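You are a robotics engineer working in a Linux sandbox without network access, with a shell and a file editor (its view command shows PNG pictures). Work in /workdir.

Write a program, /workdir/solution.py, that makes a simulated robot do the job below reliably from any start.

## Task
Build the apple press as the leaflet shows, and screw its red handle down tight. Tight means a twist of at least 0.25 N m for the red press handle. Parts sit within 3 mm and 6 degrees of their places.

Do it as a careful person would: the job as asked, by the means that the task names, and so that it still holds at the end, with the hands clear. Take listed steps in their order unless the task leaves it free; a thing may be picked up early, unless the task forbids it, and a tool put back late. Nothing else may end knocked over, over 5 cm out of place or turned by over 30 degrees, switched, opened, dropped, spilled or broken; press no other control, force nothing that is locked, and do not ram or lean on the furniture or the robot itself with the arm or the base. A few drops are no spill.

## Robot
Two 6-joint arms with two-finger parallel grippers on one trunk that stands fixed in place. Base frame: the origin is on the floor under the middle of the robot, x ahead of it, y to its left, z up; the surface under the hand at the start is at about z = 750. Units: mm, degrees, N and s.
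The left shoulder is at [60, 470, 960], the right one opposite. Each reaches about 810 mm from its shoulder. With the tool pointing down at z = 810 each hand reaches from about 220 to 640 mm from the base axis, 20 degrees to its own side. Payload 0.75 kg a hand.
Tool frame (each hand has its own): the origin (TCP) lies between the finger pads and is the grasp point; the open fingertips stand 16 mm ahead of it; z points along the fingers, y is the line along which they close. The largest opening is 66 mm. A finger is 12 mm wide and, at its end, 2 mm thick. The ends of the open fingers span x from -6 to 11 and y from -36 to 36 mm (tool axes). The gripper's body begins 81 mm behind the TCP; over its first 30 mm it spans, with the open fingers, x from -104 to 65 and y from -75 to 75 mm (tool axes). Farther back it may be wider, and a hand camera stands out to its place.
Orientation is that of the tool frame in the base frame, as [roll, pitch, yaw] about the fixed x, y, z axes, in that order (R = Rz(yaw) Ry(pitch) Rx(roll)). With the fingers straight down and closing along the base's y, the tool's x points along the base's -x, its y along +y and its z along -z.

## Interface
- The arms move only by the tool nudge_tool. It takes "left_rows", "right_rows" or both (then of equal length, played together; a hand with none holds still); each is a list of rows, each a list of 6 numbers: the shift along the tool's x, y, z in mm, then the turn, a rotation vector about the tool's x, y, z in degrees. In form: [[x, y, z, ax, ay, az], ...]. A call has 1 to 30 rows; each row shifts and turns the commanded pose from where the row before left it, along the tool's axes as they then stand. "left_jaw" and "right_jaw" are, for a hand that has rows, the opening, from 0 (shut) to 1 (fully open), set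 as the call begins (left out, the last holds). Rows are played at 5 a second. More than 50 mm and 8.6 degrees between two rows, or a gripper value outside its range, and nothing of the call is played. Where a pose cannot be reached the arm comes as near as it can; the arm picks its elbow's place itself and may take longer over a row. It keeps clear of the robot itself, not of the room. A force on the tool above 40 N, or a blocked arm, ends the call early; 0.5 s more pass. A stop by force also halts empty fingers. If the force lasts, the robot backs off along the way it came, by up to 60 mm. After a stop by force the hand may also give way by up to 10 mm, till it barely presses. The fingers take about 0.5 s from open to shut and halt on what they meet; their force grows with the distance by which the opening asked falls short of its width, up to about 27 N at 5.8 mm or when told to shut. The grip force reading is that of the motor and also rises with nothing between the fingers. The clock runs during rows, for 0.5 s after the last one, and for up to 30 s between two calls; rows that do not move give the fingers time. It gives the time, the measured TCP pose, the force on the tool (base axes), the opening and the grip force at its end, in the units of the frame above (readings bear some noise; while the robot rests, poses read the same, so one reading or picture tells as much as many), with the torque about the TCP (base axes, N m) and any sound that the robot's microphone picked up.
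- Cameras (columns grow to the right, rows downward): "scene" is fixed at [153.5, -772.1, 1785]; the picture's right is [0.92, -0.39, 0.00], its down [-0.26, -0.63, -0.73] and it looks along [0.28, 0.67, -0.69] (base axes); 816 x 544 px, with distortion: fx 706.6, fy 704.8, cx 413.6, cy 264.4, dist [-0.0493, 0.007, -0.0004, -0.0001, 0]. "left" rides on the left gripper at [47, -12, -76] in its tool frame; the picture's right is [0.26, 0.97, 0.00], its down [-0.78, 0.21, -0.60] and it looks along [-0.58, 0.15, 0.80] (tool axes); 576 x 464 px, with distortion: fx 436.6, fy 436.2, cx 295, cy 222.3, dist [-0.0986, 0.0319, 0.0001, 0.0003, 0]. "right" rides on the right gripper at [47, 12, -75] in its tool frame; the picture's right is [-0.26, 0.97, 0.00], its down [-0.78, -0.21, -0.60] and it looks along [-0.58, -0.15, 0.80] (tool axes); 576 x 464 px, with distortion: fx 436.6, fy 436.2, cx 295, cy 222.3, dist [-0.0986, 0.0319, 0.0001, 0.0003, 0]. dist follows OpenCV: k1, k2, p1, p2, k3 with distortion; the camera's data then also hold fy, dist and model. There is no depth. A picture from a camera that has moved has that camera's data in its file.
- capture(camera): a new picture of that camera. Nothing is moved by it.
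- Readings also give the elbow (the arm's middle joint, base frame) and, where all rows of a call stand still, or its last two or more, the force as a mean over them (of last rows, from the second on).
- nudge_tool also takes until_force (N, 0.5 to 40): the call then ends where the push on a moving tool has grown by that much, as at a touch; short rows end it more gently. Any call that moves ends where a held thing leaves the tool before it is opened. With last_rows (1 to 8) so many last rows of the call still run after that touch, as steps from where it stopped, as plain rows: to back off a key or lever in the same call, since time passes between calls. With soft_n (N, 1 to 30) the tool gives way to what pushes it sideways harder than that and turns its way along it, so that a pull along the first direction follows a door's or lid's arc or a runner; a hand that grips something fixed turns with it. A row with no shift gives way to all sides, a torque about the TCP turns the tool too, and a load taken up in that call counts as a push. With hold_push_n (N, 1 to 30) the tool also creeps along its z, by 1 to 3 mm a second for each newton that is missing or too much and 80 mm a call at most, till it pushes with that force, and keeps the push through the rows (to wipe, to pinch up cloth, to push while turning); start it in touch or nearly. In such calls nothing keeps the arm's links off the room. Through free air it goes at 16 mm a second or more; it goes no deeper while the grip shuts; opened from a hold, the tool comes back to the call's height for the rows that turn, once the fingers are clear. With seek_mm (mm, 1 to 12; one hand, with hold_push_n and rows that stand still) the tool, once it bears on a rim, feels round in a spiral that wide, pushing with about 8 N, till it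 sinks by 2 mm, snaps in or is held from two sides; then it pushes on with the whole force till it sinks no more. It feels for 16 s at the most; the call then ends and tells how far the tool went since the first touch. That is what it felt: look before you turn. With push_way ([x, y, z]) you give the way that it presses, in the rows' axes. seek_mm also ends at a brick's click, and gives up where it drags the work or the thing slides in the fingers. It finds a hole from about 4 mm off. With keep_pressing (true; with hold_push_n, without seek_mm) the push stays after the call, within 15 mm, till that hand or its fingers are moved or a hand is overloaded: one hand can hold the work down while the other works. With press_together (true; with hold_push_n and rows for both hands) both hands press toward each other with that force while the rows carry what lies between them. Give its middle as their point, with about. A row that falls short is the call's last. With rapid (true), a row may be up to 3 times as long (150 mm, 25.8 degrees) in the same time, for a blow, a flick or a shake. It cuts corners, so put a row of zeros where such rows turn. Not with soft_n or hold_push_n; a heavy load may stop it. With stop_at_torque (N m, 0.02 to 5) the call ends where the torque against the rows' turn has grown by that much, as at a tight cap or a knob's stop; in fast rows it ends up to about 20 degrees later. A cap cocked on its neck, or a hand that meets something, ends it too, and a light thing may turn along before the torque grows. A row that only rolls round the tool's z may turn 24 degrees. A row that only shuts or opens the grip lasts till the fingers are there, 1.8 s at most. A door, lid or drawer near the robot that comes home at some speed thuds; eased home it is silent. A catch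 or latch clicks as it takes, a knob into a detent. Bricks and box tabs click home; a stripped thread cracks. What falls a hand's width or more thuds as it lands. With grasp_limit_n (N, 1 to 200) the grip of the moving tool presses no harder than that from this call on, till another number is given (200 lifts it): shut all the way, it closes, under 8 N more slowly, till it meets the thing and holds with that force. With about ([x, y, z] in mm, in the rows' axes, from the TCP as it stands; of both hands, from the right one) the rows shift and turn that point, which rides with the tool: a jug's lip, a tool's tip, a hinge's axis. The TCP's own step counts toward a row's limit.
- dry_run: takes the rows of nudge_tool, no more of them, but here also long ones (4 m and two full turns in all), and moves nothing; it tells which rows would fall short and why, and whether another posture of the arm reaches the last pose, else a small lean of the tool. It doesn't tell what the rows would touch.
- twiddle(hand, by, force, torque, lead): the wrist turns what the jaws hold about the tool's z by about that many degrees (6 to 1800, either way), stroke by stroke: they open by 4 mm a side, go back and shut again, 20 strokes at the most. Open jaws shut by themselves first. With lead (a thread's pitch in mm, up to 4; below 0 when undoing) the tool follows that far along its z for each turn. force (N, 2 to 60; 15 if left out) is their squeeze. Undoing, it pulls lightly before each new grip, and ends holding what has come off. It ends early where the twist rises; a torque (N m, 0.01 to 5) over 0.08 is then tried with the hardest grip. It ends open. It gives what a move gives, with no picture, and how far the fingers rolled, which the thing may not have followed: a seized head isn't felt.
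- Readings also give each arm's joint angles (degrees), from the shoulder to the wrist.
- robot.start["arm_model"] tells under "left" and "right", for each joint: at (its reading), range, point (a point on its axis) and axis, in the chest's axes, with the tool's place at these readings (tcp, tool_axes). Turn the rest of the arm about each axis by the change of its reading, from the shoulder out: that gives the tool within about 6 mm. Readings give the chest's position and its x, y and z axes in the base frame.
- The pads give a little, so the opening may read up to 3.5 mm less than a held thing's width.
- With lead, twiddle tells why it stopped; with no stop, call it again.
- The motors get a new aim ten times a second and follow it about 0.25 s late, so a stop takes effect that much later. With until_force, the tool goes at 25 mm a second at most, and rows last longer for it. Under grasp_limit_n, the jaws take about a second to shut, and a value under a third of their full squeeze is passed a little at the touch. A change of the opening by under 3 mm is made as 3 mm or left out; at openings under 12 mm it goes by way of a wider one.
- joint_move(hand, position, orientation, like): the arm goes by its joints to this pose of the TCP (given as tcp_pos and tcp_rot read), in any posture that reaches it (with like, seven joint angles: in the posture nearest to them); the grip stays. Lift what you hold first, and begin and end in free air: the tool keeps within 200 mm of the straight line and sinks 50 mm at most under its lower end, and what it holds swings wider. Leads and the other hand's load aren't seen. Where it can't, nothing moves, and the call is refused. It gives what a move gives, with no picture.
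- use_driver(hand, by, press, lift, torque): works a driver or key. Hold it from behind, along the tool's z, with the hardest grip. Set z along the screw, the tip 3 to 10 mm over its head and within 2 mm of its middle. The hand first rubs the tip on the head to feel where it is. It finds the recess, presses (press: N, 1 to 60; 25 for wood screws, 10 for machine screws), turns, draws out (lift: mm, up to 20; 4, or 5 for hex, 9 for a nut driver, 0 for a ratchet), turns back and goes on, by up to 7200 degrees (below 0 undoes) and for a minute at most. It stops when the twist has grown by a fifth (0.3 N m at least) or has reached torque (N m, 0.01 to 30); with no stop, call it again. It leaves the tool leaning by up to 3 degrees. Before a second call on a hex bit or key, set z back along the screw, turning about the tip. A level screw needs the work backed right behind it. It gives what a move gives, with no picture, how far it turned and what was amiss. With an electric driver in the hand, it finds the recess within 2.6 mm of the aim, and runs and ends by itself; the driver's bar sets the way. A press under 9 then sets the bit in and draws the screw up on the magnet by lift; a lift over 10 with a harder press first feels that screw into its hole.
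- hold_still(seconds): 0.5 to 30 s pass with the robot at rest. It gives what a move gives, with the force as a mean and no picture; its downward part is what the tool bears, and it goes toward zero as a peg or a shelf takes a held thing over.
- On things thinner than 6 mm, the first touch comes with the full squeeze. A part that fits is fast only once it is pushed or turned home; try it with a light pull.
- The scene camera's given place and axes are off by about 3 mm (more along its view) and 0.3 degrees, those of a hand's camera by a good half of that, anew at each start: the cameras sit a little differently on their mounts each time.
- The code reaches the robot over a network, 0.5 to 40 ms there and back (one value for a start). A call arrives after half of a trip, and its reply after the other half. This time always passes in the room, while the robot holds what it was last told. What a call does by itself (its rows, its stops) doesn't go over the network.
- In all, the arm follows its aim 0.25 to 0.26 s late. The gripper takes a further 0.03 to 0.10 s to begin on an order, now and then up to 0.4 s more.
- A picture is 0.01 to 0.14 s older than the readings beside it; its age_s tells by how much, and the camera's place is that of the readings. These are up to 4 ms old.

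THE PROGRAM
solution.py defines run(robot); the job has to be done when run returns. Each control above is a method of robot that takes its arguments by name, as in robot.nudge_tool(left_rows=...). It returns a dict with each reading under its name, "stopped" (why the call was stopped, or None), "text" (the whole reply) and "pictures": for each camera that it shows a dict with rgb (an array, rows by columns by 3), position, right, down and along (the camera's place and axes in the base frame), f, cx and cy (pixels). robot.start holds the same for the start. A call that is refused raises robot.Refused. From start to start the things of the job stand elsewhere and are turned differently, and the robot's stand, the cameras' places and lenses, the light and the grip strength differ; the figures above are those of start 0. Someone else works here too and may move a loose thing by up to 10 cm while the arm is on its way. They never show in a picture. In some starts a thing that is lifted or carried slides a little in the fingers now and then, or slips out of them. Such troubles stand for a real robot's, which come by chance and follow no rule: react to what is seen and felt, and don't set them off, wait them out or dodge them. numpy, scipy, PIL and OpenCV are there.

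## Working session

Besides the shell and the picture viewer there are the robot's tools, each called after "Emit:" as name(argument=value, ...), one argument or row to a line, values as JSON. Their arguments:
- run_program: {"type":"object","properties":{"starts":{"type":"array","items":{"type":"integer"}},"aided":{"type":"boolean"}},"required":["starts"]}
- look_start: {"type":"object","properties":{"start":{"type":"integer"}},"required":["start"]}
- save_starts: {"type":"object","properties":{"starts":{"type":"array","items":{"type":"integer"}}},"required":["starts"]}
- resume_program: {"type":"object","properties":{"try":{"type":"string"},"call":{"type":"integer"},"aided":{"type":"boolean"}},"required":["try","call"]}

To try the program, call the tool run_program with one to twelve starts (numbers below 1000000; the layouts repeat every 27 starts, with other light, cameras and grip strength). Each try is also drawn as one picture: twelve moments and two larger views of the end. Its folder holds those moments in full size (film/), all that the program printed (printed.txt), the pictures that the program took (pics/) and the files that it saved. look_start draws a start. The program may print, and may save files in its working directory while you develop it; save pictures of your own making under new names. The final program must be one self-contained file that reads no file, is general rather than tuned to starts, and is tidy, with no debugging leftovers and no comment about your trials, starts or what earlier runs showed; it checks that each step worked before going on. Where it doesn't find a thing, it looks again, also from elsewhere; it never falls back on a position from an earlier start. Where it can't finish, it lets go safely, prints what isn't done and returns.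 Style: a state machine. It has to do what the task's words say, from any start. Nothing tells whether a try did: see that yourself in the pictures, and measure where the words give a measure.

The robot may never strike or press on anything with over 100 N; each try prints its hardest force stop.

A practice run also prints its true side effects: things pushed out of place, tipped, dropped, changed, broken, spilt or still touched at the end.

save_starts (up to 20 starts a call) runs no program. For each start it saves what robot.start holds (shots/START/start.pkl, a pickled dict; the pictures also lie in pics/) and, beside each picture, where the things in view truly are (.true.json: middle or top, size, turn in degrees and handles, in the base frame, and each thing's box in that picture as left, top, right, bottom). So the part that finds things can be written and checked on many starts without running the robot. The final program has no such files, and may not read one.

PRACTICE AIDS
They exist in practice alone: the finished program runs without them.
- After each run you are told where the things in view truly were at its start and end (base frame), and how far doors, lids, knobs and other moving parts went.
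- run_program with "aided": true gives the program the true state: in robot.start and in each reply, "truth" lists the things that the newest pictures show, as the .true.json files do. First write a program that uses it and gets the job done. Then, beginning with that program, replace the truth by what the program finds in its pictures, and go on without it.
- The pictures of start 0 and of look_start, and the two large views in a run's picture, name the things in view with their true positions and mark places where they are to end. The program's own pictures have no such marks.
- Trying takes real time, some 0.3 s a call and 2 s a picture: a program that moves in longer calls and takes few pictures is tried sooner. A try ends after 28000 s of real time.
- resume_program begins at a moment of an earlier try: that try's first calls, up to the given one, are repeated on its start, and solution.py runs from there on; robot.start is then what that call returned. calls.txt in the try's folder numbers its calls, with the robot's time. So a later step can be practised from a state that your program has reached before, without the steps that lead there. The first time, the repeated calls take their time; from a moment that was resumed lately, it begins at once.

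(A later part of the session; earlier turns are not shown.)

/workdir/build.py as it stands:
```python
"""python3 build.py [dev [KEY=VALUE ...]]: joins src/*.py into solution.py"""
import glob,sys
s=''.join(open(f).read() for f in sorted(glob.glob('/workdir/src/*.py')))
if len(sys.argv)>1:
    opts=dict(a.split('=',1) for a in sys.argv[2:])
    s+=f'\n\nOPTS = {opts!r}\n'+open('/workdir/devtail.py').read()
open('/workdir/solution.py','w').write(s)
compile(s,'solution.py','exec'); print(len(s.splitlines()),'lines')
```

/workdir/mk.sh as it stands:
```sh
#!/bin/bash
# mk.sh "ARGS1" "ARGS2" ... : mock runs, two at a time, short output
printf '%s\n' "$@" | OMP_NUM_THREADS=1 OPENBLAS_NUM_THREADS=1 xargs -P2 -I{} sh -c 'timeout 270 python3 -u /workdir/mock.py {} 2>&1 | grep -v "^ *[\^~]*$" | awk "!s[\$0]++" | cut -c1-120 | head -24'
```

```bash
cd /workdir && cat src/g_bench.py
```

```text
# ---------------------------------------------------------------- the bench: looking and keeping clear

PARTS = ['pan', 'floor'] + ['stave'] * 12 + ['hoop', 'piston', 'washer', 'handle']
PARKS = [np.array([waist, -64, 156, 0, 38, 0.0]) for waist in (0, -65, 65)]
PLATFORM = Shape().solid(box(-400, 208, -620, 620, 600, 838))
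for x, y, _ in SHOULDERS.values():
    PLATFORM.solid(circle(78, 800, 8) + (x, y, 0), circle(78, 925, 8) + (x, y, 0))
TABLE_TOP = Shape().solid(box(200, 1100, -900, 900, -200, 0))
LEAFLET = Shape().solid(box(190, 500, -600, 130, -MAT, 0), box(290, 500, -600, 130, 280, 281))
NEXT_TABLE = Shape().solid(box(-210, 600, 580, 1100, -MAT, 95))
MARGIN, TABLE_EDGE = 20.0, -200.0
IN_SLOT = (0.4, 0.4, 0.4, 1.0, 0.8, 1.2)


class Bench:
    """The arms, cameras and things, as far as they are known."""

    def __init__(self, robot):
        self.robot, self.belief, self.rng = robot, Belief(), np.random.default_rng(0)
        self.arms = [Arm(side, robot, self.belief, self.take) for side in ('left', 'right')]
        self.left, self.right = self.arms
        self.lenses = {name: Picture(data) for name, data in robot.start['pictures'].items()}
        self.casts = {name: np.zeros(2) for name in self.lenses}
        self.scene = Thing(self.belief, 'scene')
        self.scene.put(None, self.lenses['scene'].told, (3, 3, 5, 0.3, 0.3, 0.3))
        self.top, self.mat, self.stand, self.rack = (Thing(self.belief, name) for name in ('top', 'mat', 'stand', 'rack'))
        self.top.put(None, shift(z=TABLE + MAT), (0, 0, 3, 0.05, 0.05, 0))
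        self.parts = [Thing(self.belief, name) for name in PARTS]
        self.pan, self.floor, *self.staves, self.hoop, self.piston, self.washer, self.handle = self.parts

    def take(self, reply):
        for arm in self.arms:
            arm.take(reply)

    def other(self, arm):
        return self.right if arm is self.left else self.left

    def things(self, but=()):
        return [thing for thing in [self.mat, self.stand, self.rack] + self.parts
                if thing.T is not None and thing not in but]

    def vacant(self, parent, but=None):
        """The holes of the rack, or the slots of the floor, in which no stave stands."""
        feet = [stave.pose()[:3, 3] for stave in self.staves if stave.parent is parent and stave is not but]
        return [T for T in (HOLES if parent is self.rack else SLOTS)
                if all(norm(foot - (parent.pose() @ T)[:3, 3]) > 10 for foot in feet)]

    # ------------------------------------------------------------ looking

    def shoot(self, camera):
        """A picture, its colours balanced by the mat or, before that is found, by its brightest parts."""
        self.take(self.robot.hold_still(seconds=0.5))
        picture = Picture(self.robot.capture(camera=camera.name)['pictures'][camera.name])
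        hues = picture.hues()
        if self.mat.T is None:
            light = picture.smooth.sum(axis=2)
            self.casts[camera.name] = np.median(hues[light >= np.percentile(light, 85)], axis=0)
        else:
            casts = hues.reshape(-1, 2)[::7] - MAT_HUE
            casts = casts[norm(casts - self.casts[camera.name], axis=1) < 0.1]
            if len(casts) > hues.size / 14 * 0.15:
                self.casts[camera.name] = np.median(casts, axis=0)
        picture.cast = self.casts[camera.name]
        return picture

    def covers(self, view, but=(), bodies=None):
        """What may hide a thing, in the frame of a camera (view: room to camera)."""
        if bodies is None:
            bodies = self.left.bodies() + self.right.bodies()
        found = [(thing.kind.shape, view @ thing.pose(), 0.6) for thing in self.things(but)]
        for shape, T in bodies:
            if shape.distance(inv(view @ T)[None, :3, 3])[0] > 4:
                found.append((shape, view @ T, 1.2))
        return found

    def prior(self, camera, thing):
        """A thing's pose in a camera, its sensitivity and its spread, with a floor for the shapes' faults."""
        T, H = self.belief.relative(thing, camera)
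        at = adjoint(inv(T)) @ adjoint(pose(apply(T, thing.kind.shape.middle)))
        floor = np.square(np.r_[np.array([0.5, 0.5, 2.0]) * max(0.25, norm(T[:3, 3]) / 1000), 0.25, 0.25, 0.1])
        slender = np.diag([0, 0, 0, 0, 0, 9.0 * (thing.name == 'stave')])
        return T, H, H @ self.belief.P @ H.T + at @ np.diag(floor) @ at.T + slender

    def fit(self, picture, camera, thing):
        T, _, prior = self.prior(camera, thing)
        return search(picture, thing.kind.shape, T, prior, self.covers(inv(camera.pose()), [thing]), self.rng)

    def measure(self, picture, camera, thing, least=0.55, fewest=16):
        """Fits a thing where it is believed to be, and learns from a good fit."""
        fit = self.fit(picture, camera, thing)
        fit.good = fit.count >= fewest and fit.score >= least and fit.surprise < 40
        if fit.good:
            self.belief.learn(*self.prior(camera, thing)[1:], fit)
        return fit

    def track(self, picture, camera, thing, spread, frame=np.eye(4), fewest=16):
        """Measures a thing that may have shifted by this spread; that is believed only if it fits clearly better so."""
        T, _, prior = self.prior(camera, thing)
        root, others = adjoint(frame) * spread, self.covers(inv(camera.pose()), [thing])
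        near, far = (search(picture, thing.kind.shape, T, P, others, self.rng) for P in (prior, prior + root @ root.T))
        far.good = far.count >= 36 and far.score > max(0.66, near.score + 0.07 * (near.count > 0 and near.surprise < 25))
        if not far.good:
            return self.measure(picture, camera, thing, fewest=fewest)
        thing.loosen(spread, frame)
        self.adopt(picture, camera, thing, far)
        return far

    def adopt(self, picture, camera, thing, found):
        """Learns from a thing that a fit has found."""
        T, H, prior = self.prior(camera, thing)
        fit = Fit(picture, thing.kind.shape, T, prior, self.covers(inv(camera.pose()), [thing]), found.T, (1.5, 1, 1))
        if fit.count:
            self.belief.learn(H, prior, fit)

    def look(self, camera):
        """Takes a picture and sets the camera's pose right by the fixed things in it."""
        picture = self.shoot(camera)
        for mark in [part for part in (self.pan, self.floor) if part.seated] + [self.rack, self.stand]:
            if mark.T is not None and len(self.contour(picture, camera.pose(), mark)) > 70:
                fit = self.measure(picture, camera, mark, 0.62)
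                if fit.score > 0.7 and not fit.good and camera.parent:
                    camera.parent.doubt()
                    self.measure(picture, camera, mark, 0.7)
        return picture

    def contour(self, lens, eye, thing, W=None, bodies=None):
        view = inv(eye)
        return Contour(lens, thing.kind.shape, view @ (thing.pose() if W is None else W),
                       self.covers(view, [thing], bodies))

    # ------------------------------------------------------------ keeping clear

    def obstacles(self, but=()):
        found = [(PLATFORM, np.eye(4))] + [(thing.kind.shape, shift(z=-1.5 * (thing is self.mat)) @ thing.pose())
                                           for thing in self.things(but)]
        if self.mat.T is None:
            return found + [(TABLE_TOP, shift(x=100, z=TABLE + MAT + SPINDLE))]
        mat = self.mat.pose()
        return found + [(TABLE_TOP, shift(z=mat[2, 3] - MAT - 1.5)), (LEAFLET, mat), (NEXT_TABLE, mat)]

    @staticmethod
    def gaps(points, radii, obstacles, most=30.0):
        """For each row of balls, the least distance to the obstacles, up to most."""
        least = np.full(len(points), most)
        lows, highs = points - (radii + most)[:, None], points + (radii + most)[:, None]
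        for shape, T in obstacles:
            corners = apply(T, shape.corners)
            low, high = corners.min(axis=0), corners.max(axis=0)
            rows = np.flatnonzero(((highs.max(axis=1) > low) & (lows.min(axis=1) < high)).all(axis=1))
            i, j = np.nonzero(((highs[rows] > low) & (lows[rows] < high)).all(axis=2))
            for first in range(0, len(i), 20000):
                a, b = rows[i[first:first + 20000]], j[first:first + 20000]
                np.minimum.at(least, a, shape.distance(apply(inv(T), points[a, b])) - radii[b])
        return least

    def clearance(self, arm, q, obstacles, opening=None, held=None, most=30.0):
        """The least distance of the arm, and of what it holds, from the obstacles at each posture."""
        links, half = frames(arm.side, q), (arm.opening if opening is None else opening) / 2
        skin = [points + (0, sign * half, 0) for sign, points in FINGER_SKINS.items()]
        if held is not None:
            skin.append(apply(held.T, held.kind.skin))
        sets = [(5, np.pad(np.vstack(skin), ((0, 0), (0, 1))))] + [(k, np.array(b, float)) for k, b in BALLS.items()]
        points = np.concatenate([apply(links[:, k], balls[:, :3]) for k, balls in sets], axis=1)
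        return self.gaps(points.astype(np.float32), np.concatenate([b[:, 3] for _, b in sets]), obstacles, most)

    def way_out(self, part, lift):
        """The least shift sideways after which a part can be lifted clear of the pan."""
        ways = np.vstack([np.zeros(3)] + [circle(r, 4, 12) for r in (12, 24, 36, 48)])
        if not self.pan.seated or part.pose()[2, 3] > self.pan.pose()[2, 3]:
            return ways[0]
        path = np.concatenate([ways[:, None] * [[0.5], [1]], ways[:, None] + np.arange(6, lift + 1, 6)[:, None] * UP], axis=1)
        skin = apply(part.pose(), part.kind.skin)
        others = [(thing.kind.shape, thing.pose()) for thing in self.things([part, self.mat, self.rack])]
        gaps = self.gaps((path[:, :, None] + skin).reshape(-1, len(skin), 3), np.zeros(len(skin)), others, 3)
        gaps = gaps.reshape(len(ways), -1).min(axis=1)
        return ways[0 if gaps[0] > 0 else gaps.argmax()]

    def route(self, arm, goal, margin, direct):
        """Postures to go through, straight by the joints from each to the next; None if there are none."""
        obstacles = self.obstacles([arm.held]) + self.other(arm).bodies()

        def room(q):
            return self.clearance(arm, q, obstacles, held=arm.held)

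        def passable(a, b):
            sweep = np.abs(b - a) @ np.array([750, 750, 520, 240, 240, 140]) * RAD
            q = np.linspace(a, b, int(sweep / 24) + 3)
            p, gaps = tool_at(arm.side, q)[:, :3, 3], room(q)
            need = np.minimum(gaps[0] - 2 + 0.2 * norm(p - p[0], axis=1), gaps[-1] - 2 + 0.2 * norm(p - p[-1], axis=1))
            bulge = norm(p - np.linspace(p[0], p[-1], len(p)), axis=1).max()
            return (gaps >= np.minimum(need, margin)).all() and bulge < 170 and p[:, 2].min() > p[[0, -1], 2].min() - 35

        nodes, verdicts = [arm.q, goal], {} if direct else {(0, 1): False}
        for attempt in range(8):
            while True:
                steps = np.array(nodes)[:, None] - np.array(nodes)
                cost = norm(steps * [1.5, 1.5, 1.2, 0.4, 0.5, 0.25], axis=2) + 15
                for (a, b), verdict in verdicts.items():
                    cost[a, b] = cost[b, a] = cost[a, b] * (0.8 if verdict else 0)
                before, chain = dijkstra(cost, indices=0, return_predecessors=True)[1], [1]
                if before[1] < 0 or len(verdicts) > 40 * (attempt + 1):
                    break
                while chain[0] != 0:
                    chain.insert(0, before[chain[0]])
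                for edge in (tuple(sorted(pair)) for pair in zip(chain, chain[1:])):
                    if edge not in verdicts:
                        verdicts[edge] = passable(nodes[edge[0]], nodes[edge[1]])
                    if not verdicts[edge]:
                        break
                else:
                    return [nodes[k] for k in chain[1:]]
            nodes += [q for q in self.detours(arm, goal, attempt) if arm.slack(q) > 0 and room(q[None])[0] > margin]
        return None

    def detours(self, arm, goal, attempt):
        """Postures that a route may go by: above and behind its ends, and drawn back between them."""
        for end in (arm.q, goal):
            T = tool_at(arm.side, end)
            if attempt == 0:
                ways = [shift(z=70) @ T, shift(z=150) @ T @ shift(z=-30), T @ shift(z=-70)]
            else:
                ways = [pose(self.rng.normal(0, 50, 3) + 80 * UP) @ T @ shift(z=-40) for _ in range(3)]
            yield from (joints_like(arm.side, way, end) for way in ways)
            yield end - [0, 16, 0, 0, 0, 0] + self.rng.normal(0, 3, 6) * min(attempt, 3)
        for share in (0, 0.5, 1):
            q = arm.q + share * (goal - arm.q) + self.rng.normal(0, 8, 6) * min(attempt, 3)
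            yield q + np.r_[0, (np.array([-30, 105]) - q[1:3]) * self.rng.uniform(0.4, 1), 0, 0, 0]

    def lane(self, arm, goal):
        """Postures that carry a held part to a goal, low and away from the table's edge; None if there are none."""
        if goal[4] * arm.q[4] < 0:
            return None
        part, mat = arm.held, self.mat.pose()
        middle = apply(part.T, part.kind.shape.middle)
        a, b = apply(arm.pose(), middle), apply(tool_at(arm.side, goal), middle)
        stations = np.linspace(0, 1, int(max(norm((b - a)[:2]) / 22, np.abs(goal - arm.q).max() / 12)) + 2)
        levels = np.union1d([a[2], b[2]], np.arange(min(a[2], b[2]), max(a[2], b[2]) + 130, 22))
        grid = np.meshgrid(stations, np.arange(-88, 89, 22), levels, indexing='ij')
        along, aside, z = (axis.reshape(-1, 1) for axis in grid)
        points = np.c_[(a + along * (b - a) + aside * unit(np.cross(UP, b - a)))[:, :2], z]
        first, last = (np.argmin(norm(points - end, axis=1) + np.abs(along[:, 0] - s)) for s, end in enumerate((a, b)))
        like = arm.q + along * (goal - arm.q)
        tools = tool_at(arm.side, like)
        tools[:, :3, 3] = points - tools[:, :3, :3] @ middle
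        q = joints_like(arm.side, tools, like)
        room, gaps = arm.slack(q), np.full(len(q), -99.0)
        able = room >= min(2, room[first], room[last])
        gaps[able] = self.clearance(arm, q[able], self.obstacles([part]) + self.other(arm).bodies(), held=part, most=26)
        needs = [gaps[end] - 2 + 0.25 * norm((points - points[end])[:, :2], axis=1) for end in (first, last)]
        able &= gaps >= np.minimum(np.min(needs, axis=0), 12)
        risk = (1 + (points[:, 2] - mat[2, 3]) / 80 + np.maximum(0, 1 - (points[:, 0] - mat[0, 3] - TABLE_EDGE) / 110) * 6
                + 3 * ((26 - gaps) / 12) ** 2 + 4 * np.maximum(0, arm.strain(q, part) - arm.TOO_HEAVY))
        i, j = cKDTree(np.argwhere(np.ones(grid[0].shape))).query_pairs(1, p=np.inf, output_type='ndarray').T
        joined = able[i] & able[j] & (np.abs(q[i] - q[j]).max(axis=1) < 30)
        i, j = i[joined], j[joined]
        costs = csr_matrix(((norm(points[i] - points[j], axis=1) + 6) * (risk[i] + risk[j]), (i, j)), (len(q), len(q)))
        before, chain = dijkstra(costs, False, last, True)[1], [first]
        while before[chain[-1]] >= 0:
            chain.append(before[chain[-1]])
        return q[chain[1:]] if chain[-1] == last else None

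    def travel(self, arm, goal, ahead=()):
        """Takes an arm through free air to a posture. The other arm, if empty, makes way, also for the postures ahead."""
        other = self.other(arm)
        if self.clearance(arm, np.array([goal, *ahead]), other.bodies(), WIDEST, arm.held).min() < MARGIN + 5 and not other.held:
            self.park(other)
        if np.abs(goal - arm.q).max() < 0.5:
            return
        for attempt in range(2 * bool(arm.held)):
            lane = self.lane(arm, goal)
            if lane is not None:
                return arm.follow(lane)
            self.park(other)
        for attempt, margin in enumerate(MARGIN * np.array([1, 1, 0.7, 0.45])):
            route = self.route(arm, goal, margin, not attempt)
            if route is None and not self.parked(other) and not other.held:
                self.park(other)
                route = self.route(arm, goal, margin, True)
            try:
                for q in route or ():
                    arm.swing(q)
            except self.robot.Refused:
                continue
            if route:
                return
        raise Trouble(f'no free way for the {arm.side} arm')

    def parked(self, arm):
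        return arm.q[1] < -50

    def park(self, arm, rank=None):
        """Folds an arm up; with rank 0, 1, ... the way that leaves the scene camera its best, next best, ... view."""
        def hidden(q):
            spots = np.stack(np.meshgrid(np.arange(260, 720, 30), np.arange(-380, 720, 30), [TABLE]), -1).reshape(-1, 3)
            eye = self.scene.T[:3, 3]
            return np.any([shape.hides(apply(inv(T), eye), apply(inv(T), spots), 5) for shape, T in arm.bodies(q)], 0).sum()

        if rank is not None:
            self.travel(arm, sorted(PARKS, key=hidden)[rank])
        elif not self.parked(arm):
            goal = np.r_[np.clip(arm.q[0], -30, 30), -55, 145, arm.q[3:]]
            if self.clearance(arm, goal[None], self.obstacles([arm.held]), held=arm.held)[0] < 28 or abs(goal[4]) > 70:
                goal = PARKS[0]
            self.travel(arm, goal)

    # ------------------------------------------------------------ where to look from

    def outlooks(self, arm, point, distances, downs, avoid=()):
        """Free postures in which a hand's camera faces a point, and what it costs to go to each."""
        around, down, roll = (a.ravel() + self.rng.uniform(-4, 4) for a in np.meshgrid(
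            np.arange(0, 360, 15.0), downs, np.arange(0, 360, 30.0)))
        aims = pose(point) @ turn('z', around) @ turn('y', 90 + down) @ turn('z', roll)
        tools = np.concatenate([aims @ shift(z=-d) @ turn('x', 2.0) @ inv(arm.camera.T) for d in distances])
        q = np.concatenate([joints_for(arm.side, tools, flip) for flip in (False, True)])
        q = self.rng.permutation(q[(arm.slack(q) > 4) & (np.abs(q[:, 3]) < 120)])[:260]
        q = q[self.clearance(arm, q, self.obstacles() + list(avoid), WIDEST) > MARGIN + 6] if len(q) else q
        strain = np.maximum(0, arm.strain(q) - arm.HEAVY)
        return q, norm((q - arm.q) * [1, 1, 1, 0.5, 0.5, 0.3], axis=1) ** 0.5 / 40 + 0.8 * strain

    def viewpoint(self, arm, cases, distances, avoid=(), unlike=()):
        """The posture from which a hand's camera tells most.

        cases are (thing, its pose, the other arm's bodies then); avoid are more bodies to keep
        clear of; unlike are earlier postures to differ from.
        """
        middle = np.mean([apply(W, thing.kind.shape.middle) for thing, W, _ in cases], axis=0)
        avoid = list(avoid) + [body for _, _, bodies in cases for body in bodies]
        q, costs = self.outlooks(arm, middle, distances, (22, 36, 50, 64, 78), avoid)
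        if not len(q):
            return None
        if self.clearance(arm, arm.q[None], self.obstacles() + avoid, WIDEST)[0] > MARGIN + 6:
            q, costs = np.vstack([arm.q, q]), np.r_[0, costs]
        for earlier in unlike:
            costs += 2.5 * np.exp(-(norm(q[:, 3:] - earlier[3:], axis=1) / 90) ** 2)
            costs += 1.5 * np.exp(-(norm(tool_at(arm.side, q)[:, :3, 3] - tool_at(arm.side, earlier)[:3, 3], axis=1) / 110) ** 2)
        known = {thing: inv(self.belief.P[np.ix_(thing.rows, thing.rows)] * (thing.parent in self.arms) + np.eye(6) * 2)
                 for thing, _, _ in cases}
        order = np.argsort(costs + 0.4 * self.rng.random(len(q)) * (costs > 0))[:45]
        for k in order:
            eye, fingers = tool_at(arm.side, q[k]) @ arm.camera.T, arm.bodies(q[k], WIDEST)[:2]
            for thing, W, bodies in cases:
                across = self.contour(self.lenses[arm.side], eye, thing, W, fingers + bodies).across
                information = across.T @ across / Fit.NOISE ** 2 / max(1.0, len(across) / 60)
                spread = np.diag(inv(information * (len(across) > 20) + known[thing]))
                costs[k] += np.log(spread @ [1, 1, 0.5, 0.4, 0.4, 0.4 * (thing.kind.period != ROUND)] + 0.15) / len(cases)
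                costs[k] -= 0.4 * np.log(len(across) + 10) / len(cases)
        return q[order[costs[order].argmin()]]

    def view(self, arm, thing, distances, unlike=()):
        """Takes a hand's camera to a good view of a thing; False if it has none."""
        q = self.viewpoint(arm, [(thing, thing.pose(), [])], distances, unlike=unlike)
        if q is not None:
            self.visit(arm, q)
        return q is not None

    def nearer(self, point):
        return min(self.arms, key=lambda arm: norm(point - SHOULDERS[arm.side]))

    def overlook(self, point, distances=(280, 340)):
        """Takes the nearer hand's camera steeply over a point, and gives it; None if it cannot get there."""
        arm = self.nearer(point)
        q, costs = self.outlooks(arm, point, distances, (56, 68, 80))
        if not len(q):
            return None
        if norm((self.other(arm).pose()[:3, 3] - point)[:2]) < 200:
            self.park(self.other(arm))
        self.visit(arm, q[(costs + 0.3 * self.rng.random(len(q))).argmin()])
        return arm.camera

    def visit(self, arm, q, opening=WIDEST, ahead=()):
        """Takes an empty hand to a posture; its jaws close before the way and open after it."""
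        self.open(arm, min(opening, arm.opening))
        self.travel(arm, q, ahead)
        self.open(arm, opening)

    def open(self, arm, opening):
        if abs(arm.opening - opening) > 2:
            arm.jaws(opening)
```

```bash
cd /workdir && ./mk.sh "3 stop=3" "5 skip=14 stop=17"; ls runs/025_start79/cp_*; grep -n "^ *6[78][0-9] " runs/025_start79/calls.txt | head -20
```

```text
mock 5 {'skip': '14', 'stop': '17'}
seated 17 troubles 0 real 61 cpu 62
mock 3 {'stop': '3'}
seated 3 troubles 0 real 67 cpu 67
runs/025_start79/cp_0042.pkl
runs/025_start79/cp_0080.pkl
runs/025_start79/cp_0115.pkl
runs/025_start79/cp_0156.pkl
runs/025_start79/cp_0187.pkl
runs/025_start79/cp_0218.pkl
runs/025_start79/cp_0248.pkl
runs/025_start79/cp_0278.pkl
runs/025_start79/cp_0316.pkl
runs/025_start79/cp_0349.pkl
runs/025_start79/cp_0409.pkl
runs/025_start79/cp_0483.pkl
runs/025_start79/cp_0517.pkl
runs/025_start79/cp_0529.pkl
runs/025_start79/cp_0533.pkl
runs/025_start79/cp_0536.pkl
runs/025_start79/cp_0596.pkl
runs/025_start79/cp_0651.pkl
runs/025_start79/cp_0671.pkl
runs/025_start79/cp_0679.pkl
runs/025_start79/cp_0869.pkl
runs/025_start79/cp_0943.pkl
runs/025_start79/cp_1018.pkl
runs/025_start79/cp_1081.pkl
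runs/025_start79/cp_1114.pkl
runs/025_start79/cp_1143.pkl
670:670 981.5 s nudge_tool
671:671 983.8 s nudge_tool
672:672 985.7 s joint_move
673:673 987.0 s nudge_tool
674:674 988.0 s hold_still
675:675 988.1 s capture
676:676 992.3 s joint_move
677:677 994.9 s joint_move
678:678 995.9 s hold_still
679:679 995.9 s capture
680:680 1004.8 s joint_move
681:681 1007.5 s joint_move
682:682 1009.3 s joint_move
683:683 1010.3 s hold_still
684:684 1010.3 s capture
685:685 1014.6 s nudge_tool
686:686 1017.1 s joint_move
687:687 1019.1 s joint_move
688:688 1021.1 s joint_move
689:689 1021.9 s joint_move
```

```bash
cd /workdir && cat src/f_arm.py
```

```text
# ---------------------------------------------------------------- moving an arm

class Trouble(Exception):
    """A step did not work; the text says why."""


class Lag:
    """How far each joint comes to rest beyond its aim: sag and friction, kept up to date by the readings."""
    SAG = np.array([0, 0.165, 0.11, 0.6, 0.55, 0.6])
    FRICTION, DRAG = np.array([0.13, 0.1, 0.05, 0.2, 0.15, 0.15]), np.array([0, 0.105, 0.085, 0, 0, 0])
    STIFFNESS = np.array([0.75, 4.6, 4.0, 0.18, 0.65, 0.18])
    SCATTER = np.array([0.06, 0.11, 0.14, 0.1, 0.12, 0.1])

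    def __init__(self):
        self.trim = np.zeros((6, 2))
        self.P = self.SCATTER[:, None, None] ** 2 * np.diag([4.0, 1.0])

    def at(self, own, load, ways):
        """The lag under the torques of the arm's own weight and of a load, for joints that move these ways."""
        friction = self.FRICTION + self.DRAG * np.abs(own + load) + self.trim[:, 1]
        return self.SAG * own + load / self.STIFFNESS + self.trim[:, 0] - ways * friction

    def learn(self, missed, ways, moved):
        drift = np.minimum(0.5 + np.abs(moved) / 8, 3)
        self.P += self.SCATTER[:, None, None] ** 2 * drift[:, None, None] * np.diag([1.0, 0.03])
        if np.abs(missed).max() < 1.5:
            H = np.c_[np.abs(ways), -ways]
            PH = (self.P @ H[..., None])[..., 0]
            gain = PH / ((PH * H).sum(axis=1) + self.SCATTER ** 2)[:, None]
            self.trim += gain * missed[:, None]
            self.P -= gain[:, :, None] * PH[:, None]


class Arm:
    """One arm. The true joint angles are the read ones plus errors that the belief estimates."""
    OFFSET, FLEX = (0.7, 0.7, 0.9, 1.6, 1.3, 4.0), (0.01, 0.03, 0.06, 0.3, 0.3, 0.5)
    PLAY, WOBBLE = (0.01, 0.01, 0.01, 0.04, 0.04, 0.12), (0.02, 0.03, 0.025, 0.08, 0.07, 0.08)
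    STILL = np.array([0.05, 0.12, 0.09, 0.12, 0.11, 0.2])
    HEAVY, TOO_HEAVY = 8.4, 9.9

    def __init__(self, side, robot, belief, on_reply):
        self.side, self.robot, self.belief, self.on_reply = side, robot, belief, on_reply
        self.rows = belief.add(self, np.r_[self.OFFSET, self.FLEX, self.PLAY, self.WOBBLE])
        self.errors = np.zeros((4, 6))
        self.errors[1, 3:], self.errors[2, 5] = (0.25, 0.15, 0.3), 0.1
        self.camera = Thing(belief, side)
        self.camera.put(self, MOUNTS[side], (1.5, 1.2, 1.5, 0.18, 0.18, 0.18))
        self.held = self.read = self.order = None
        self.lag, self.strained = Lag(), False
        self.take(robot.start)

    def take(self, reply):
        """Takes in a reading; the tool's pose sharpens the rounded joint angles."""
        side = self.side
        q = np.delete(reply[side + '_joint angles'], 2) * SIGNS[side]
        tool = pose(reply[side + '_tcp_pos'], Rotation.from_euler('xyz', reply[side + '_tcp_rot'], True).as_matrix())
        links = frames(side, q)
        J, weights = jacobian(links), np.array([100.0] * 3 + [625.0] * 3)
        q = q + np.linalg.solve(J.T * weights @ J + 625 * np.eye(6), J.T * weights @ twist(inv(links[5]) @ tool))
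        if self.read is not None:
            keep = np.exp(-np.abs(q - self.read) / 4)
            self.errors[3] *= keep
            self.belief.fade(self.rows[18:], keep, np.sqrt(1 - keep ** 2) * self.WOBBLE)
        self.read, self.opening = q, reply[side + '_gripper_width']
        self.torque = np.array(reply[side + '_wrist_torque'])
        self.causes = self.causes_at(q)
        self.correct(np.zeros(24))

    def torques(self, q):
        """The joints' torques from the arm's own weight, and those from what it holds."""
        links = frames(self.side, q)
        load = [] if self.held is None else [(5, apply(self.held.T, self.held.kind.core.mean(axis=0)), self.held.kind.kg)]
        return gravity_torques(links, MASSES), gravity_torques(links, load)

    def strain(self, q, load=None):
        """The shoulder's torque at these postures, with a thing in the hand."""
        return gravity_torques(frames(self.side, q), MASSES + [(5, np.zeros(3), load.kind.kg if load else 0)])[..., 1]

    def causes_at(self, q):
        torques = sum(self.torques(q))
        return np.array([np.ones(6), torques - [0, 6, 3.3, 0, 0, 0], np.tanh(torques / 0.03), np.ones(6)])

    def correct(self, change):
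        self.errors += change.reshape(4, 6)
        self.q = self.read + (self.errors * self.causes).sum(axis=0)
        self.links = frames(self.side, self.q)

    def doubt(self):
        """Allows for the arm having shifted in its joints."""
        self.belief.fade(self.rows[18:], np.ones(6), np.full(6, 0.3))

    def pose(self):
        return self.links[5]

    def sensitivity(self):
        H = np.zeros((6, len(self.belief.P)))
        H[:, self.rows] = np.tile(jacobian(self.links), 4) * self.causes.ravel()
        return H

    def bodies(self, q=None, opening=None):
        """The arm as (shape, pose) pairs, fingers first."""
        links = self.links if q is None else frames(self.side, q)
        half = (self.opening if opening is None else opening) / 2
        return ([(shape, links[5] @ shift(y=sign * half)) for sign, shape in FINGERS.items()]
                + [(shape, links[k]) for k, shape in LINK_SHAPES.items()])

    def slack(self, q):
        return slack(q - self.errors[0] * [1, 1, 0, 1, 0, 1])

    def orders(self, path):
        """The aims that lead along a path of true joint angles, and each joint's last way."""
        at, order, ways, orders = self.read, None if self.strained else self.order, np.zeros(6), []
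        for q in path:
            errors = self.errors * self.causes_at(q)
            q = q - errors[:3].sum(axis=0) - errors[3] * np.exp(-np.abs(q - self.q) / 4)
            moves = np.abs(q - at) > self.STILL
            ways = np.where(moves, np.sign(q - at), ways)
            aim = q - self.lag.at(*self.torques(q), ways)
            order, at = aim if order is None else np.where(moves, aim, order), np.where(moves, q, at)
            orders.append(order)
        return orders, ways

    def call(self, control, order, ways, **arguments):
        """Calls a control that ends at this aim. ways is None if the hand may then bear on something."""
        before = self.read
        reply = getattr(self.robot, control)(**arguments)
        self.on_reply(reply)
        self.order, self.strained = None if reply['stopped'] else order, ways is None
        if ways is not None and not reply['stopped']:
            self.lag.learn(self.read - order - self.lag.at(*self.torques(self.read), ways), ways, self.read - before)
        return reply['stopped']

    def swing(self, goal):
        """Goes by the joints through free air. Stretched out, the shoulder has strength for short legs only."""
        legs = np.linspace(self.q, goal, int(abs(goal[1] - self.q[1]) / 4) + 2)
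        heavy = np.r_[self.strain(legs, self.held) > self.HEAVY, True]
        for k in range(1, len(legs)):
            stopped = (heavy[k] or heavy[k + 1]) and self.leg(legs[k])
            if stopped:
                raise Trouble(f'the {self.side} arm was stopped: {stopped}')

    def leg(self, q, splits=2):
        """One joint move; in halves if the robot finds no way."""
        orders, ways = self.orders([q])
        order = np.clip(orders[0], LOWEST - 8 * (LOWEST > 0) + 0.5, HIGHEST - 0.5)
        T = tool_at(self.side, order)
        angles = Rotation.from_matrix(T[:3, :3]).as_euler('xyz', degrees=True)
        try:
            return self.call('joint_move', order, ways, hand=self.side, position=T[:3, 3].tolist(),
                             orientation=angles.tolist(), like=np.insert(order * SIGNS[self.side], 2, 0).tolist())
        except self.robot.Refused:
            if not splits:
                raise
            return self.leg(0.55 * self.q + 0.45 * q, splits - 1) or self.leg(q, splits - 1)

    def play(self, orders, ways=None, **options):
        """Sends aims as rows, with more between those that lie far apart, 30 to a call."""
        aims, orders = np.array([self.order, *orders]), []
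        for a, b in zip(aims, aims[1:]):
            way = twist(inv(tool_at(self.side, a)) @ tool_at(self.side, b))
            orders += list(np.linspace(a, b, int(max(norm(way[:3]) / 40, norm(way[3:]) / 7.5)) + 2)[1:])
        for first in range(0, len(orders), 30):
            part = orders[first:first + 30]
            tools = tool_at(self.side, np.array([self.order] + part))
            options[self.side + '_rows'] = [twist(inv(A) @ B).tolist() for A, B in zip(tools, tools[1:])]
            stopped = self.call('nudge_tool', part[-1], ways if first + 30 >= len(orders) else None, **options)
            if stopped:
                return stopped
        return None

    def follow(self, path):
        """Goes through postures in free air, more slowly where the shoulder is near the end of its strength."""
        self.anchor()
        steps = np.where(self.strain(path, self.held) > self.TOO_HEAVY, 3, 1)
        path = np.vstack([np.linspace(a, b, n + 1)[1:] for a, b, n in zip([self.q, *path], path, steps)])
        orders, ways = self.orders(path)
        stopped = self.play(orders + orders[-1:], ways)
        if stopped:
            raise Trouble(f'the {self.side} arm was stopped: {stopped}')

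    def anchor(self):
        """After a stop the motors' aim is unknown; this sets it to where the arm is."""
        if self.order is None:
            self.leg(self.q)
        if self.order is None:
            raise Trouble(f'the {self.side} arm is blocked')

    def glide(self, *targets, step=10.0, push=0.0, free=True, **options):
        """Takes the tool along straight lines, then presses down with push newtons; free: it touches nothing."""
        self.anchor()
        path, start = [self.q], self.pose()
        for target in targets:
            way = twist(inv(start) @ target)
            n = int(max(norm(way[:3]) / step, norm(way[3:]) / min(step, 7.0))) + 1
            for k in range(1, n + 1):
                path.append(joints_like(self.side, blend(start, target, k / n), path[-1]))
            start = target
        if self.slack(np.array(path[1:])).min() < -4:
            raise Trouble(f'the {self.side} arm cannot follow a straight line here')
        orders, ways = self.orders(path[1:])
        if push:
            links = frames(self.side, path[-1])
            torques = jacobian(links)[:3].T @ -links[5][2, :3] * push / RAD / 1000
            orders += [orders[-1] + share * torques / Lag.STIFFNESS for share in (0.5, 1)]
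        return self.play(orders + orders[-1:], ways if free and not push else None, **options)

    def miss(self, target, point=(0, 0, 0)):
        """How far a point of the tool is from where it would be at target; height and turns count less."""
        off = apply(self.pose(), point) - apply(target, point)
        return max(norm(off[:2]), abs(off[2]) / 2, norm(twist(inv(target) @ self.pose())[3:]))

    def settle(self, *targets, within, point=(0, 0, 0)):
        """Glides through free air and corrects till the tool is within so many mm of the last target."""
        for attempt in range(5):
            if self.miss(targets[-1], point) < within * (1 + attempt / 8):
                return
            stopped = self.glide(*targets)
            if stopped:
                raise Trouble(f'the {self.side} arm was stopped: {stopped}')
            targets = targets[-1:]

    def roll(self, frame, start, end, **options):
        """Rolls the tool about the z axis of a frame; gives the twist (N m) that it then bears against the roll."""
        stopped = self.glide(*[frame @ turn('z', a) for a in np.linspace(start, end, 5)[1:]], free=False, **options)
        borne = -self.torque @ self.pose()[:3, 2]
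        if stopped and borne < options['stop_at_torque'] * 0.7:
            raise Trouble(f'the {self.side} hand was stopped as it turned: {stopped}')
        return borne

    def jaws(self, opening):
        self.anchor()
        strained = self.strained
        self.play([self.order] * 2, **{self.side + '_jaw': min(opening / WIDEST, 1.0)})
        self.strained = strained or not opening
```

```bash
cd /workdir && python3 build.py dev resume=025_start79:679 stop=15 troubles=10 calls=900
```

```text
2687 lines
```

Emit:
resume_program(
  try="025_start79",
  call=679,
)

```text
start 79: the program ran to its end; ended at 1166 s after 117 calls; force stops 0; side effects: none; picture: runs/026_start79/film.png
truly, at the start (base frame, mm): steel juice pan middle [581.0, 358.0, 772.0], turned 150.0 degrees; black slotted floor middle [325.0, 526.0, 777.0], turned -33.0 degrees; beech stave middle [313.0, -22.0, 807.0], turned 0.0 degrees; beech stave middle [313.0, -67.0, 807.0], turned 0.0 degrees; beech stave middle [313.0, -112.0, 807.0], turned 0.0 degrees; beech stave middle [313.0, -157.0, 807.0], turned 0.0 degrees; beech stave middle [313.0, -202.0, 807.0], turned 0.0 degrees; beech stave middle [313.0, -247.0, 807.0], turned 0.0 degrees; beech stave middle [368.0, -22.0, 807.0], turned 0.0 degrees; beech stave middle [368.0, -67.0, 807.0], turned 0.0 degrees; beech stave middle [368.0, -112.0, 807.0], turned 0.0 degrees; beech stave middle [368.0, -157.0, 807.0], turned 0.0 degrees; beech stave middle [368.0, -202.0, 807.0], turned 0.0 degrees; beech stave middle [368.0, -247.0, 807.0], turned 0.0 degrees; steel hoop middle [502.0, -74.0, 771.0], turned 180.0 degrees; green press piston middle [488.0, -304.0, 801.0], turned -167.0 degrees
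truly, at the end (base frame, mm): steel juice pan middle [469.0, 131.0, 802.0], turned -92.0 degrees; black slotted floor middle [483.0, 130.0, 811.0], turned -1.0 degrees; beech stave middle [482.0, 78.0, 841.0], turned 89.0 degrees; beech stave middle [527.0, 103.0, 841.0], turned -31.0 degrees; beech stave middle [529.0, 155.0, 841.0], turned 29.0 degrees; beech stave middle [510.0, 174.0, 841.0], turned 59.0 degrees; beech stave middle [438.0, 157.0, 841.0], turned -31.0 degrees; beech stave middle [484.0, 182.0, 841.0], turned 89.0 degrees; beech stave middle [535.0, 129.0, 841.0], turned -1.0 degrees; beech stave middle [508.0, 84.0, 841.0], turned 119.0 degrees; beech stave middle [456.0, 86.0, 841.0], turned 59.0 degrees; beech stave middle [431.0, 131.0, 841.0], turned -1.0 degrees; beech stave middle [458.0, 176.0, 841.0], turned -61.0 degrees; beech stave middle [437.0, 105.0, 841.0], turned 29.0 degrees; steel hoop middle [554.0, -10.0, 771.0], turned -135.0 degrees; green press piston middle [488.0, -304.0, 800.0], turned -167.0 degrees
[693] grasp: the fingers missed the hoop
[708] grasp: the fingers missed the hoop
[722] grasp: the fingers missed the hoop
[737] grasp: the fingers missed the hoop
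[752] grasp: the fingers missed the hoop
[767] grasp: the fingers missed the hoop
[782] grasp: the fingers missed the hoop
[796] grasp: the fingers missed the hoop
seated 14 troubles 11 real 314 cpu 27
```

```bash
cd /workdir && grep -v "see " runs/026_start79/log.txt | head -70 | cut -c1-190
```

```text
[679] == inspect seated 14 t 995.9
[680]   swing r [ 51. -25. 105.  82. -32. 161.] miss [-0.1  0.  -0.2  0.  -0.  -0. ] w66.0
[681]   swing r [ 51.  31. 104.  82. -32. 161.] miss [-0.  -0.   0.   0.1 -0.1  0.4] w66.0
[683]   found r hoop n251 s0.80 [516.3 -34.2 762. ] yaw 0.9 tilt 0.1
[683] == found seated 14 t 1003.7
[683] == plan seated 14 t 1003.7
[683]   move right hoop at [516. -34. 781.] w25 lean 126 merit 4.1 final False rest 90 to [463. -56. 761.] [ 47.  48.  88.  78. -25. -57.] [30. 53. 63. 40. 76. 41.]
[683] == approach seated 14 t 1003.7
[684]   swing r [ 51.  23. 102.  99. -32. 142.] miss [ 0.  -0.1 -0.   0.  -0.   0.2] w66.0
[685]   swing r [ 50.  40.  98.  76. -27. -53.] miss [ 0.3 -0.1 -0.  -0.9  0.3  0.6] w66.0
[687] == grasp seated 14 t 1011.2
[688]   jaws r 34.0 -> 34.1
[689]   glide r miss [-1.  -0.2 -2.7] [ 0.1  0.3 -0.1]  F [-2 -2  1] w34.1
[690]   glide r miss [-1.2  0.9 -0.4] [-0.   0.2 -0. ]  F [-3 -3  1] w34.1
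[691]   glide r miss [ 0.5 -0.1 -0.8] [-0.1  0.2 -0.1]  F [-2 -1  2] w34.1
[692]   jaws r 0.0 -> 19.6
[693]   jaws r 34.0 -> 33.7
[693] PRINT grasp: the fingers missed the hoop
[693] == recover seated 14 t 1018.7
[694]   glide r miss [ 2.9 -1.7  1.1] [ 0.3 -0.3 -0.5]  F [ 3  3 -3] w33.7
[694] == inspect seated 14 t 1021.0
[695]   swing r [  37.   32.   97.   -8.   11. -101.] miss [ 0.  -0.2  0.2 -0.1 -0.1  0.3] w33.7
[696]   jaws r 66.0 -> 65.6
[698]   found r hoop n250 s0.82 [521.  -30.7 762. ] yaw 2.0 tilt 0.1
[698] == found seated 14 t 1025.9
[698] == plan seated 14 t 1025.9
[698]   move right hoop at [521. -31. 781.] w25 lean 126 merit 5.1 final False rest 90 to [463. -56. 761.] [ 38.  49.  85. -88. -30.  62.] [ 34.  40. 103. -45. -49. 125.]
[698] == approach seated 14 t 1025.9
[699]   swing r [  35.   33.   94. -101.  -33.   75.] miss [ 0.1  0.   0.1  1.   0.4 -0.7] w65.6
[700]   swing r [ 35.  42.  94. -87. -33.  59.] miss [ 0.  -0.1 -0.2 -1.2  0.   0.6] w65.6
[702] == grasp seated 14 t 1033.4
[703]   jaws r 45.0 -> 44.7
[704]   glide r miss [ 2.2 -2.2  0.2] [ 0.1  0.2 -0.4]  F [-2 -2  2] w44.7
[705]   glide r miss [ 0.7 -0.8 -0.4] [ 0.   0.1 -0.2]  F [-3 -2  1] w44.7
[706]   glide r miss [-0.7  0.3 -0.2] [0.1 0.1 0.1]  F [-3 -2  2] w44.7
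[707]   jaws r 0.0 -> 19.6
[708]   jaws r 45.0 -> 44.7
[708] PRINT grasp: the fingers missed the hoop
[708] == recover seated 14 t 1040.9
[709]   glide r miss [0.2 1.5 1.3] [ 0.  -0.5  0.2]  F [ 3  2 -3] w44.7
[709] == inspect seated 14 t 1043.2
[710]   swing r [ 34.  35. 108. -56. -42. 157.] miss [ 0.   0.  -0.1 -0.3 -0.1  0.4] w44.7
[711]   jaws r 66.0 -> 65.6
[713]   found r hoop n241 s0.84 [524.3 -25.4 762. ] yaw -4.6 tilt 0.1
[713] == found seated 14 t 1047.7
[713] == plan seated 14 t 1047.7
[713]   move right hoop at [524. -25. 781.] w25 lean 126 merit 4.2 final False rest 90 to [463. -56. 761.] [ 49.  50.  83. -91.  30. 116.] [30. 53. 63. 40. 76. 41.]
[713] == approach seated 14 t 1047.7
[714]   swing r [ 52.  27.  92. -92.  32. 119.] miss [-0.1 -0.1 -0.2  0.5  0.  -1. ] w65.6
[715]   swing r [ 52.  43.  92. -92.  32. 119.] miss [ 0.1  0.   0.4 -0.6  0.3  0.8] w65.6
[717] == grasp seated 14 t 1054.6
[718]   jaws r 45.0 -> 44.7
[719]   glide r miss [-0.8 -1.3 -1.8] [ 0.2  0.2 -0.5]  F [-2 -2  2] w44.7
[720]   glide r miss [-0.3  0.1  0.7] [-0.   0.1  0.2]  F [-1 -2  2] w44.7
[721]   jaws r 0.0 -> 19.8
[722]   jaws r 45.0 -> 44.9
[722] PRINT grasp: the fingers missed the hoop
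[722] == recover seated 14 t 1061.1
[723]   glide r miss [1.5 0.9 1.8] [-0.  -0.3 -0.1]  F [ 3  4 -2] w44.9
[723] == inspect seated 14 t 1063.5
[724]   swing r [ 52.  34.  92. -78.  33. 103.] miss [ 0.  -0.  -0.2  0.2  0.1 -0.4] w44.9
[725]   swing r [ 44.  32. 102. -98. -16. 164.] miss [ 0.1  0.1  0.2 -0.2  0.   0.2] w44.9
[726]   jaws r 66.0 -> 66.0
[728]   found r hoop n220 s0.78 [528.9 -22.2 761.9] yaw -1.9 tilt 0.2
[728] == found seated 14 t 1068.7
[728] == plan seated 14 t 1068.7
[728]   move right hoop at [529. -22. 781.] w25 lean 126 merit 4.7 final False rest 90 to [463. -56. 761.] [ 52.  54.  75. -76.  42. 111.] [33. 44. 77. 41. 64. 72.]
[728] == approach seated 14 t 1068.7
[729]   swing r [ 56.  39.  83. -68.  47. 102.] miss [-0.   0.1 -0.1  0.1 -0.1  0.6] w66.0
[730]   swing r [ 56.  47.  83. -76.  45. 113.] miss [-0.  -0.  -0.2  0.4  0.1 -0.6] w66.0
```

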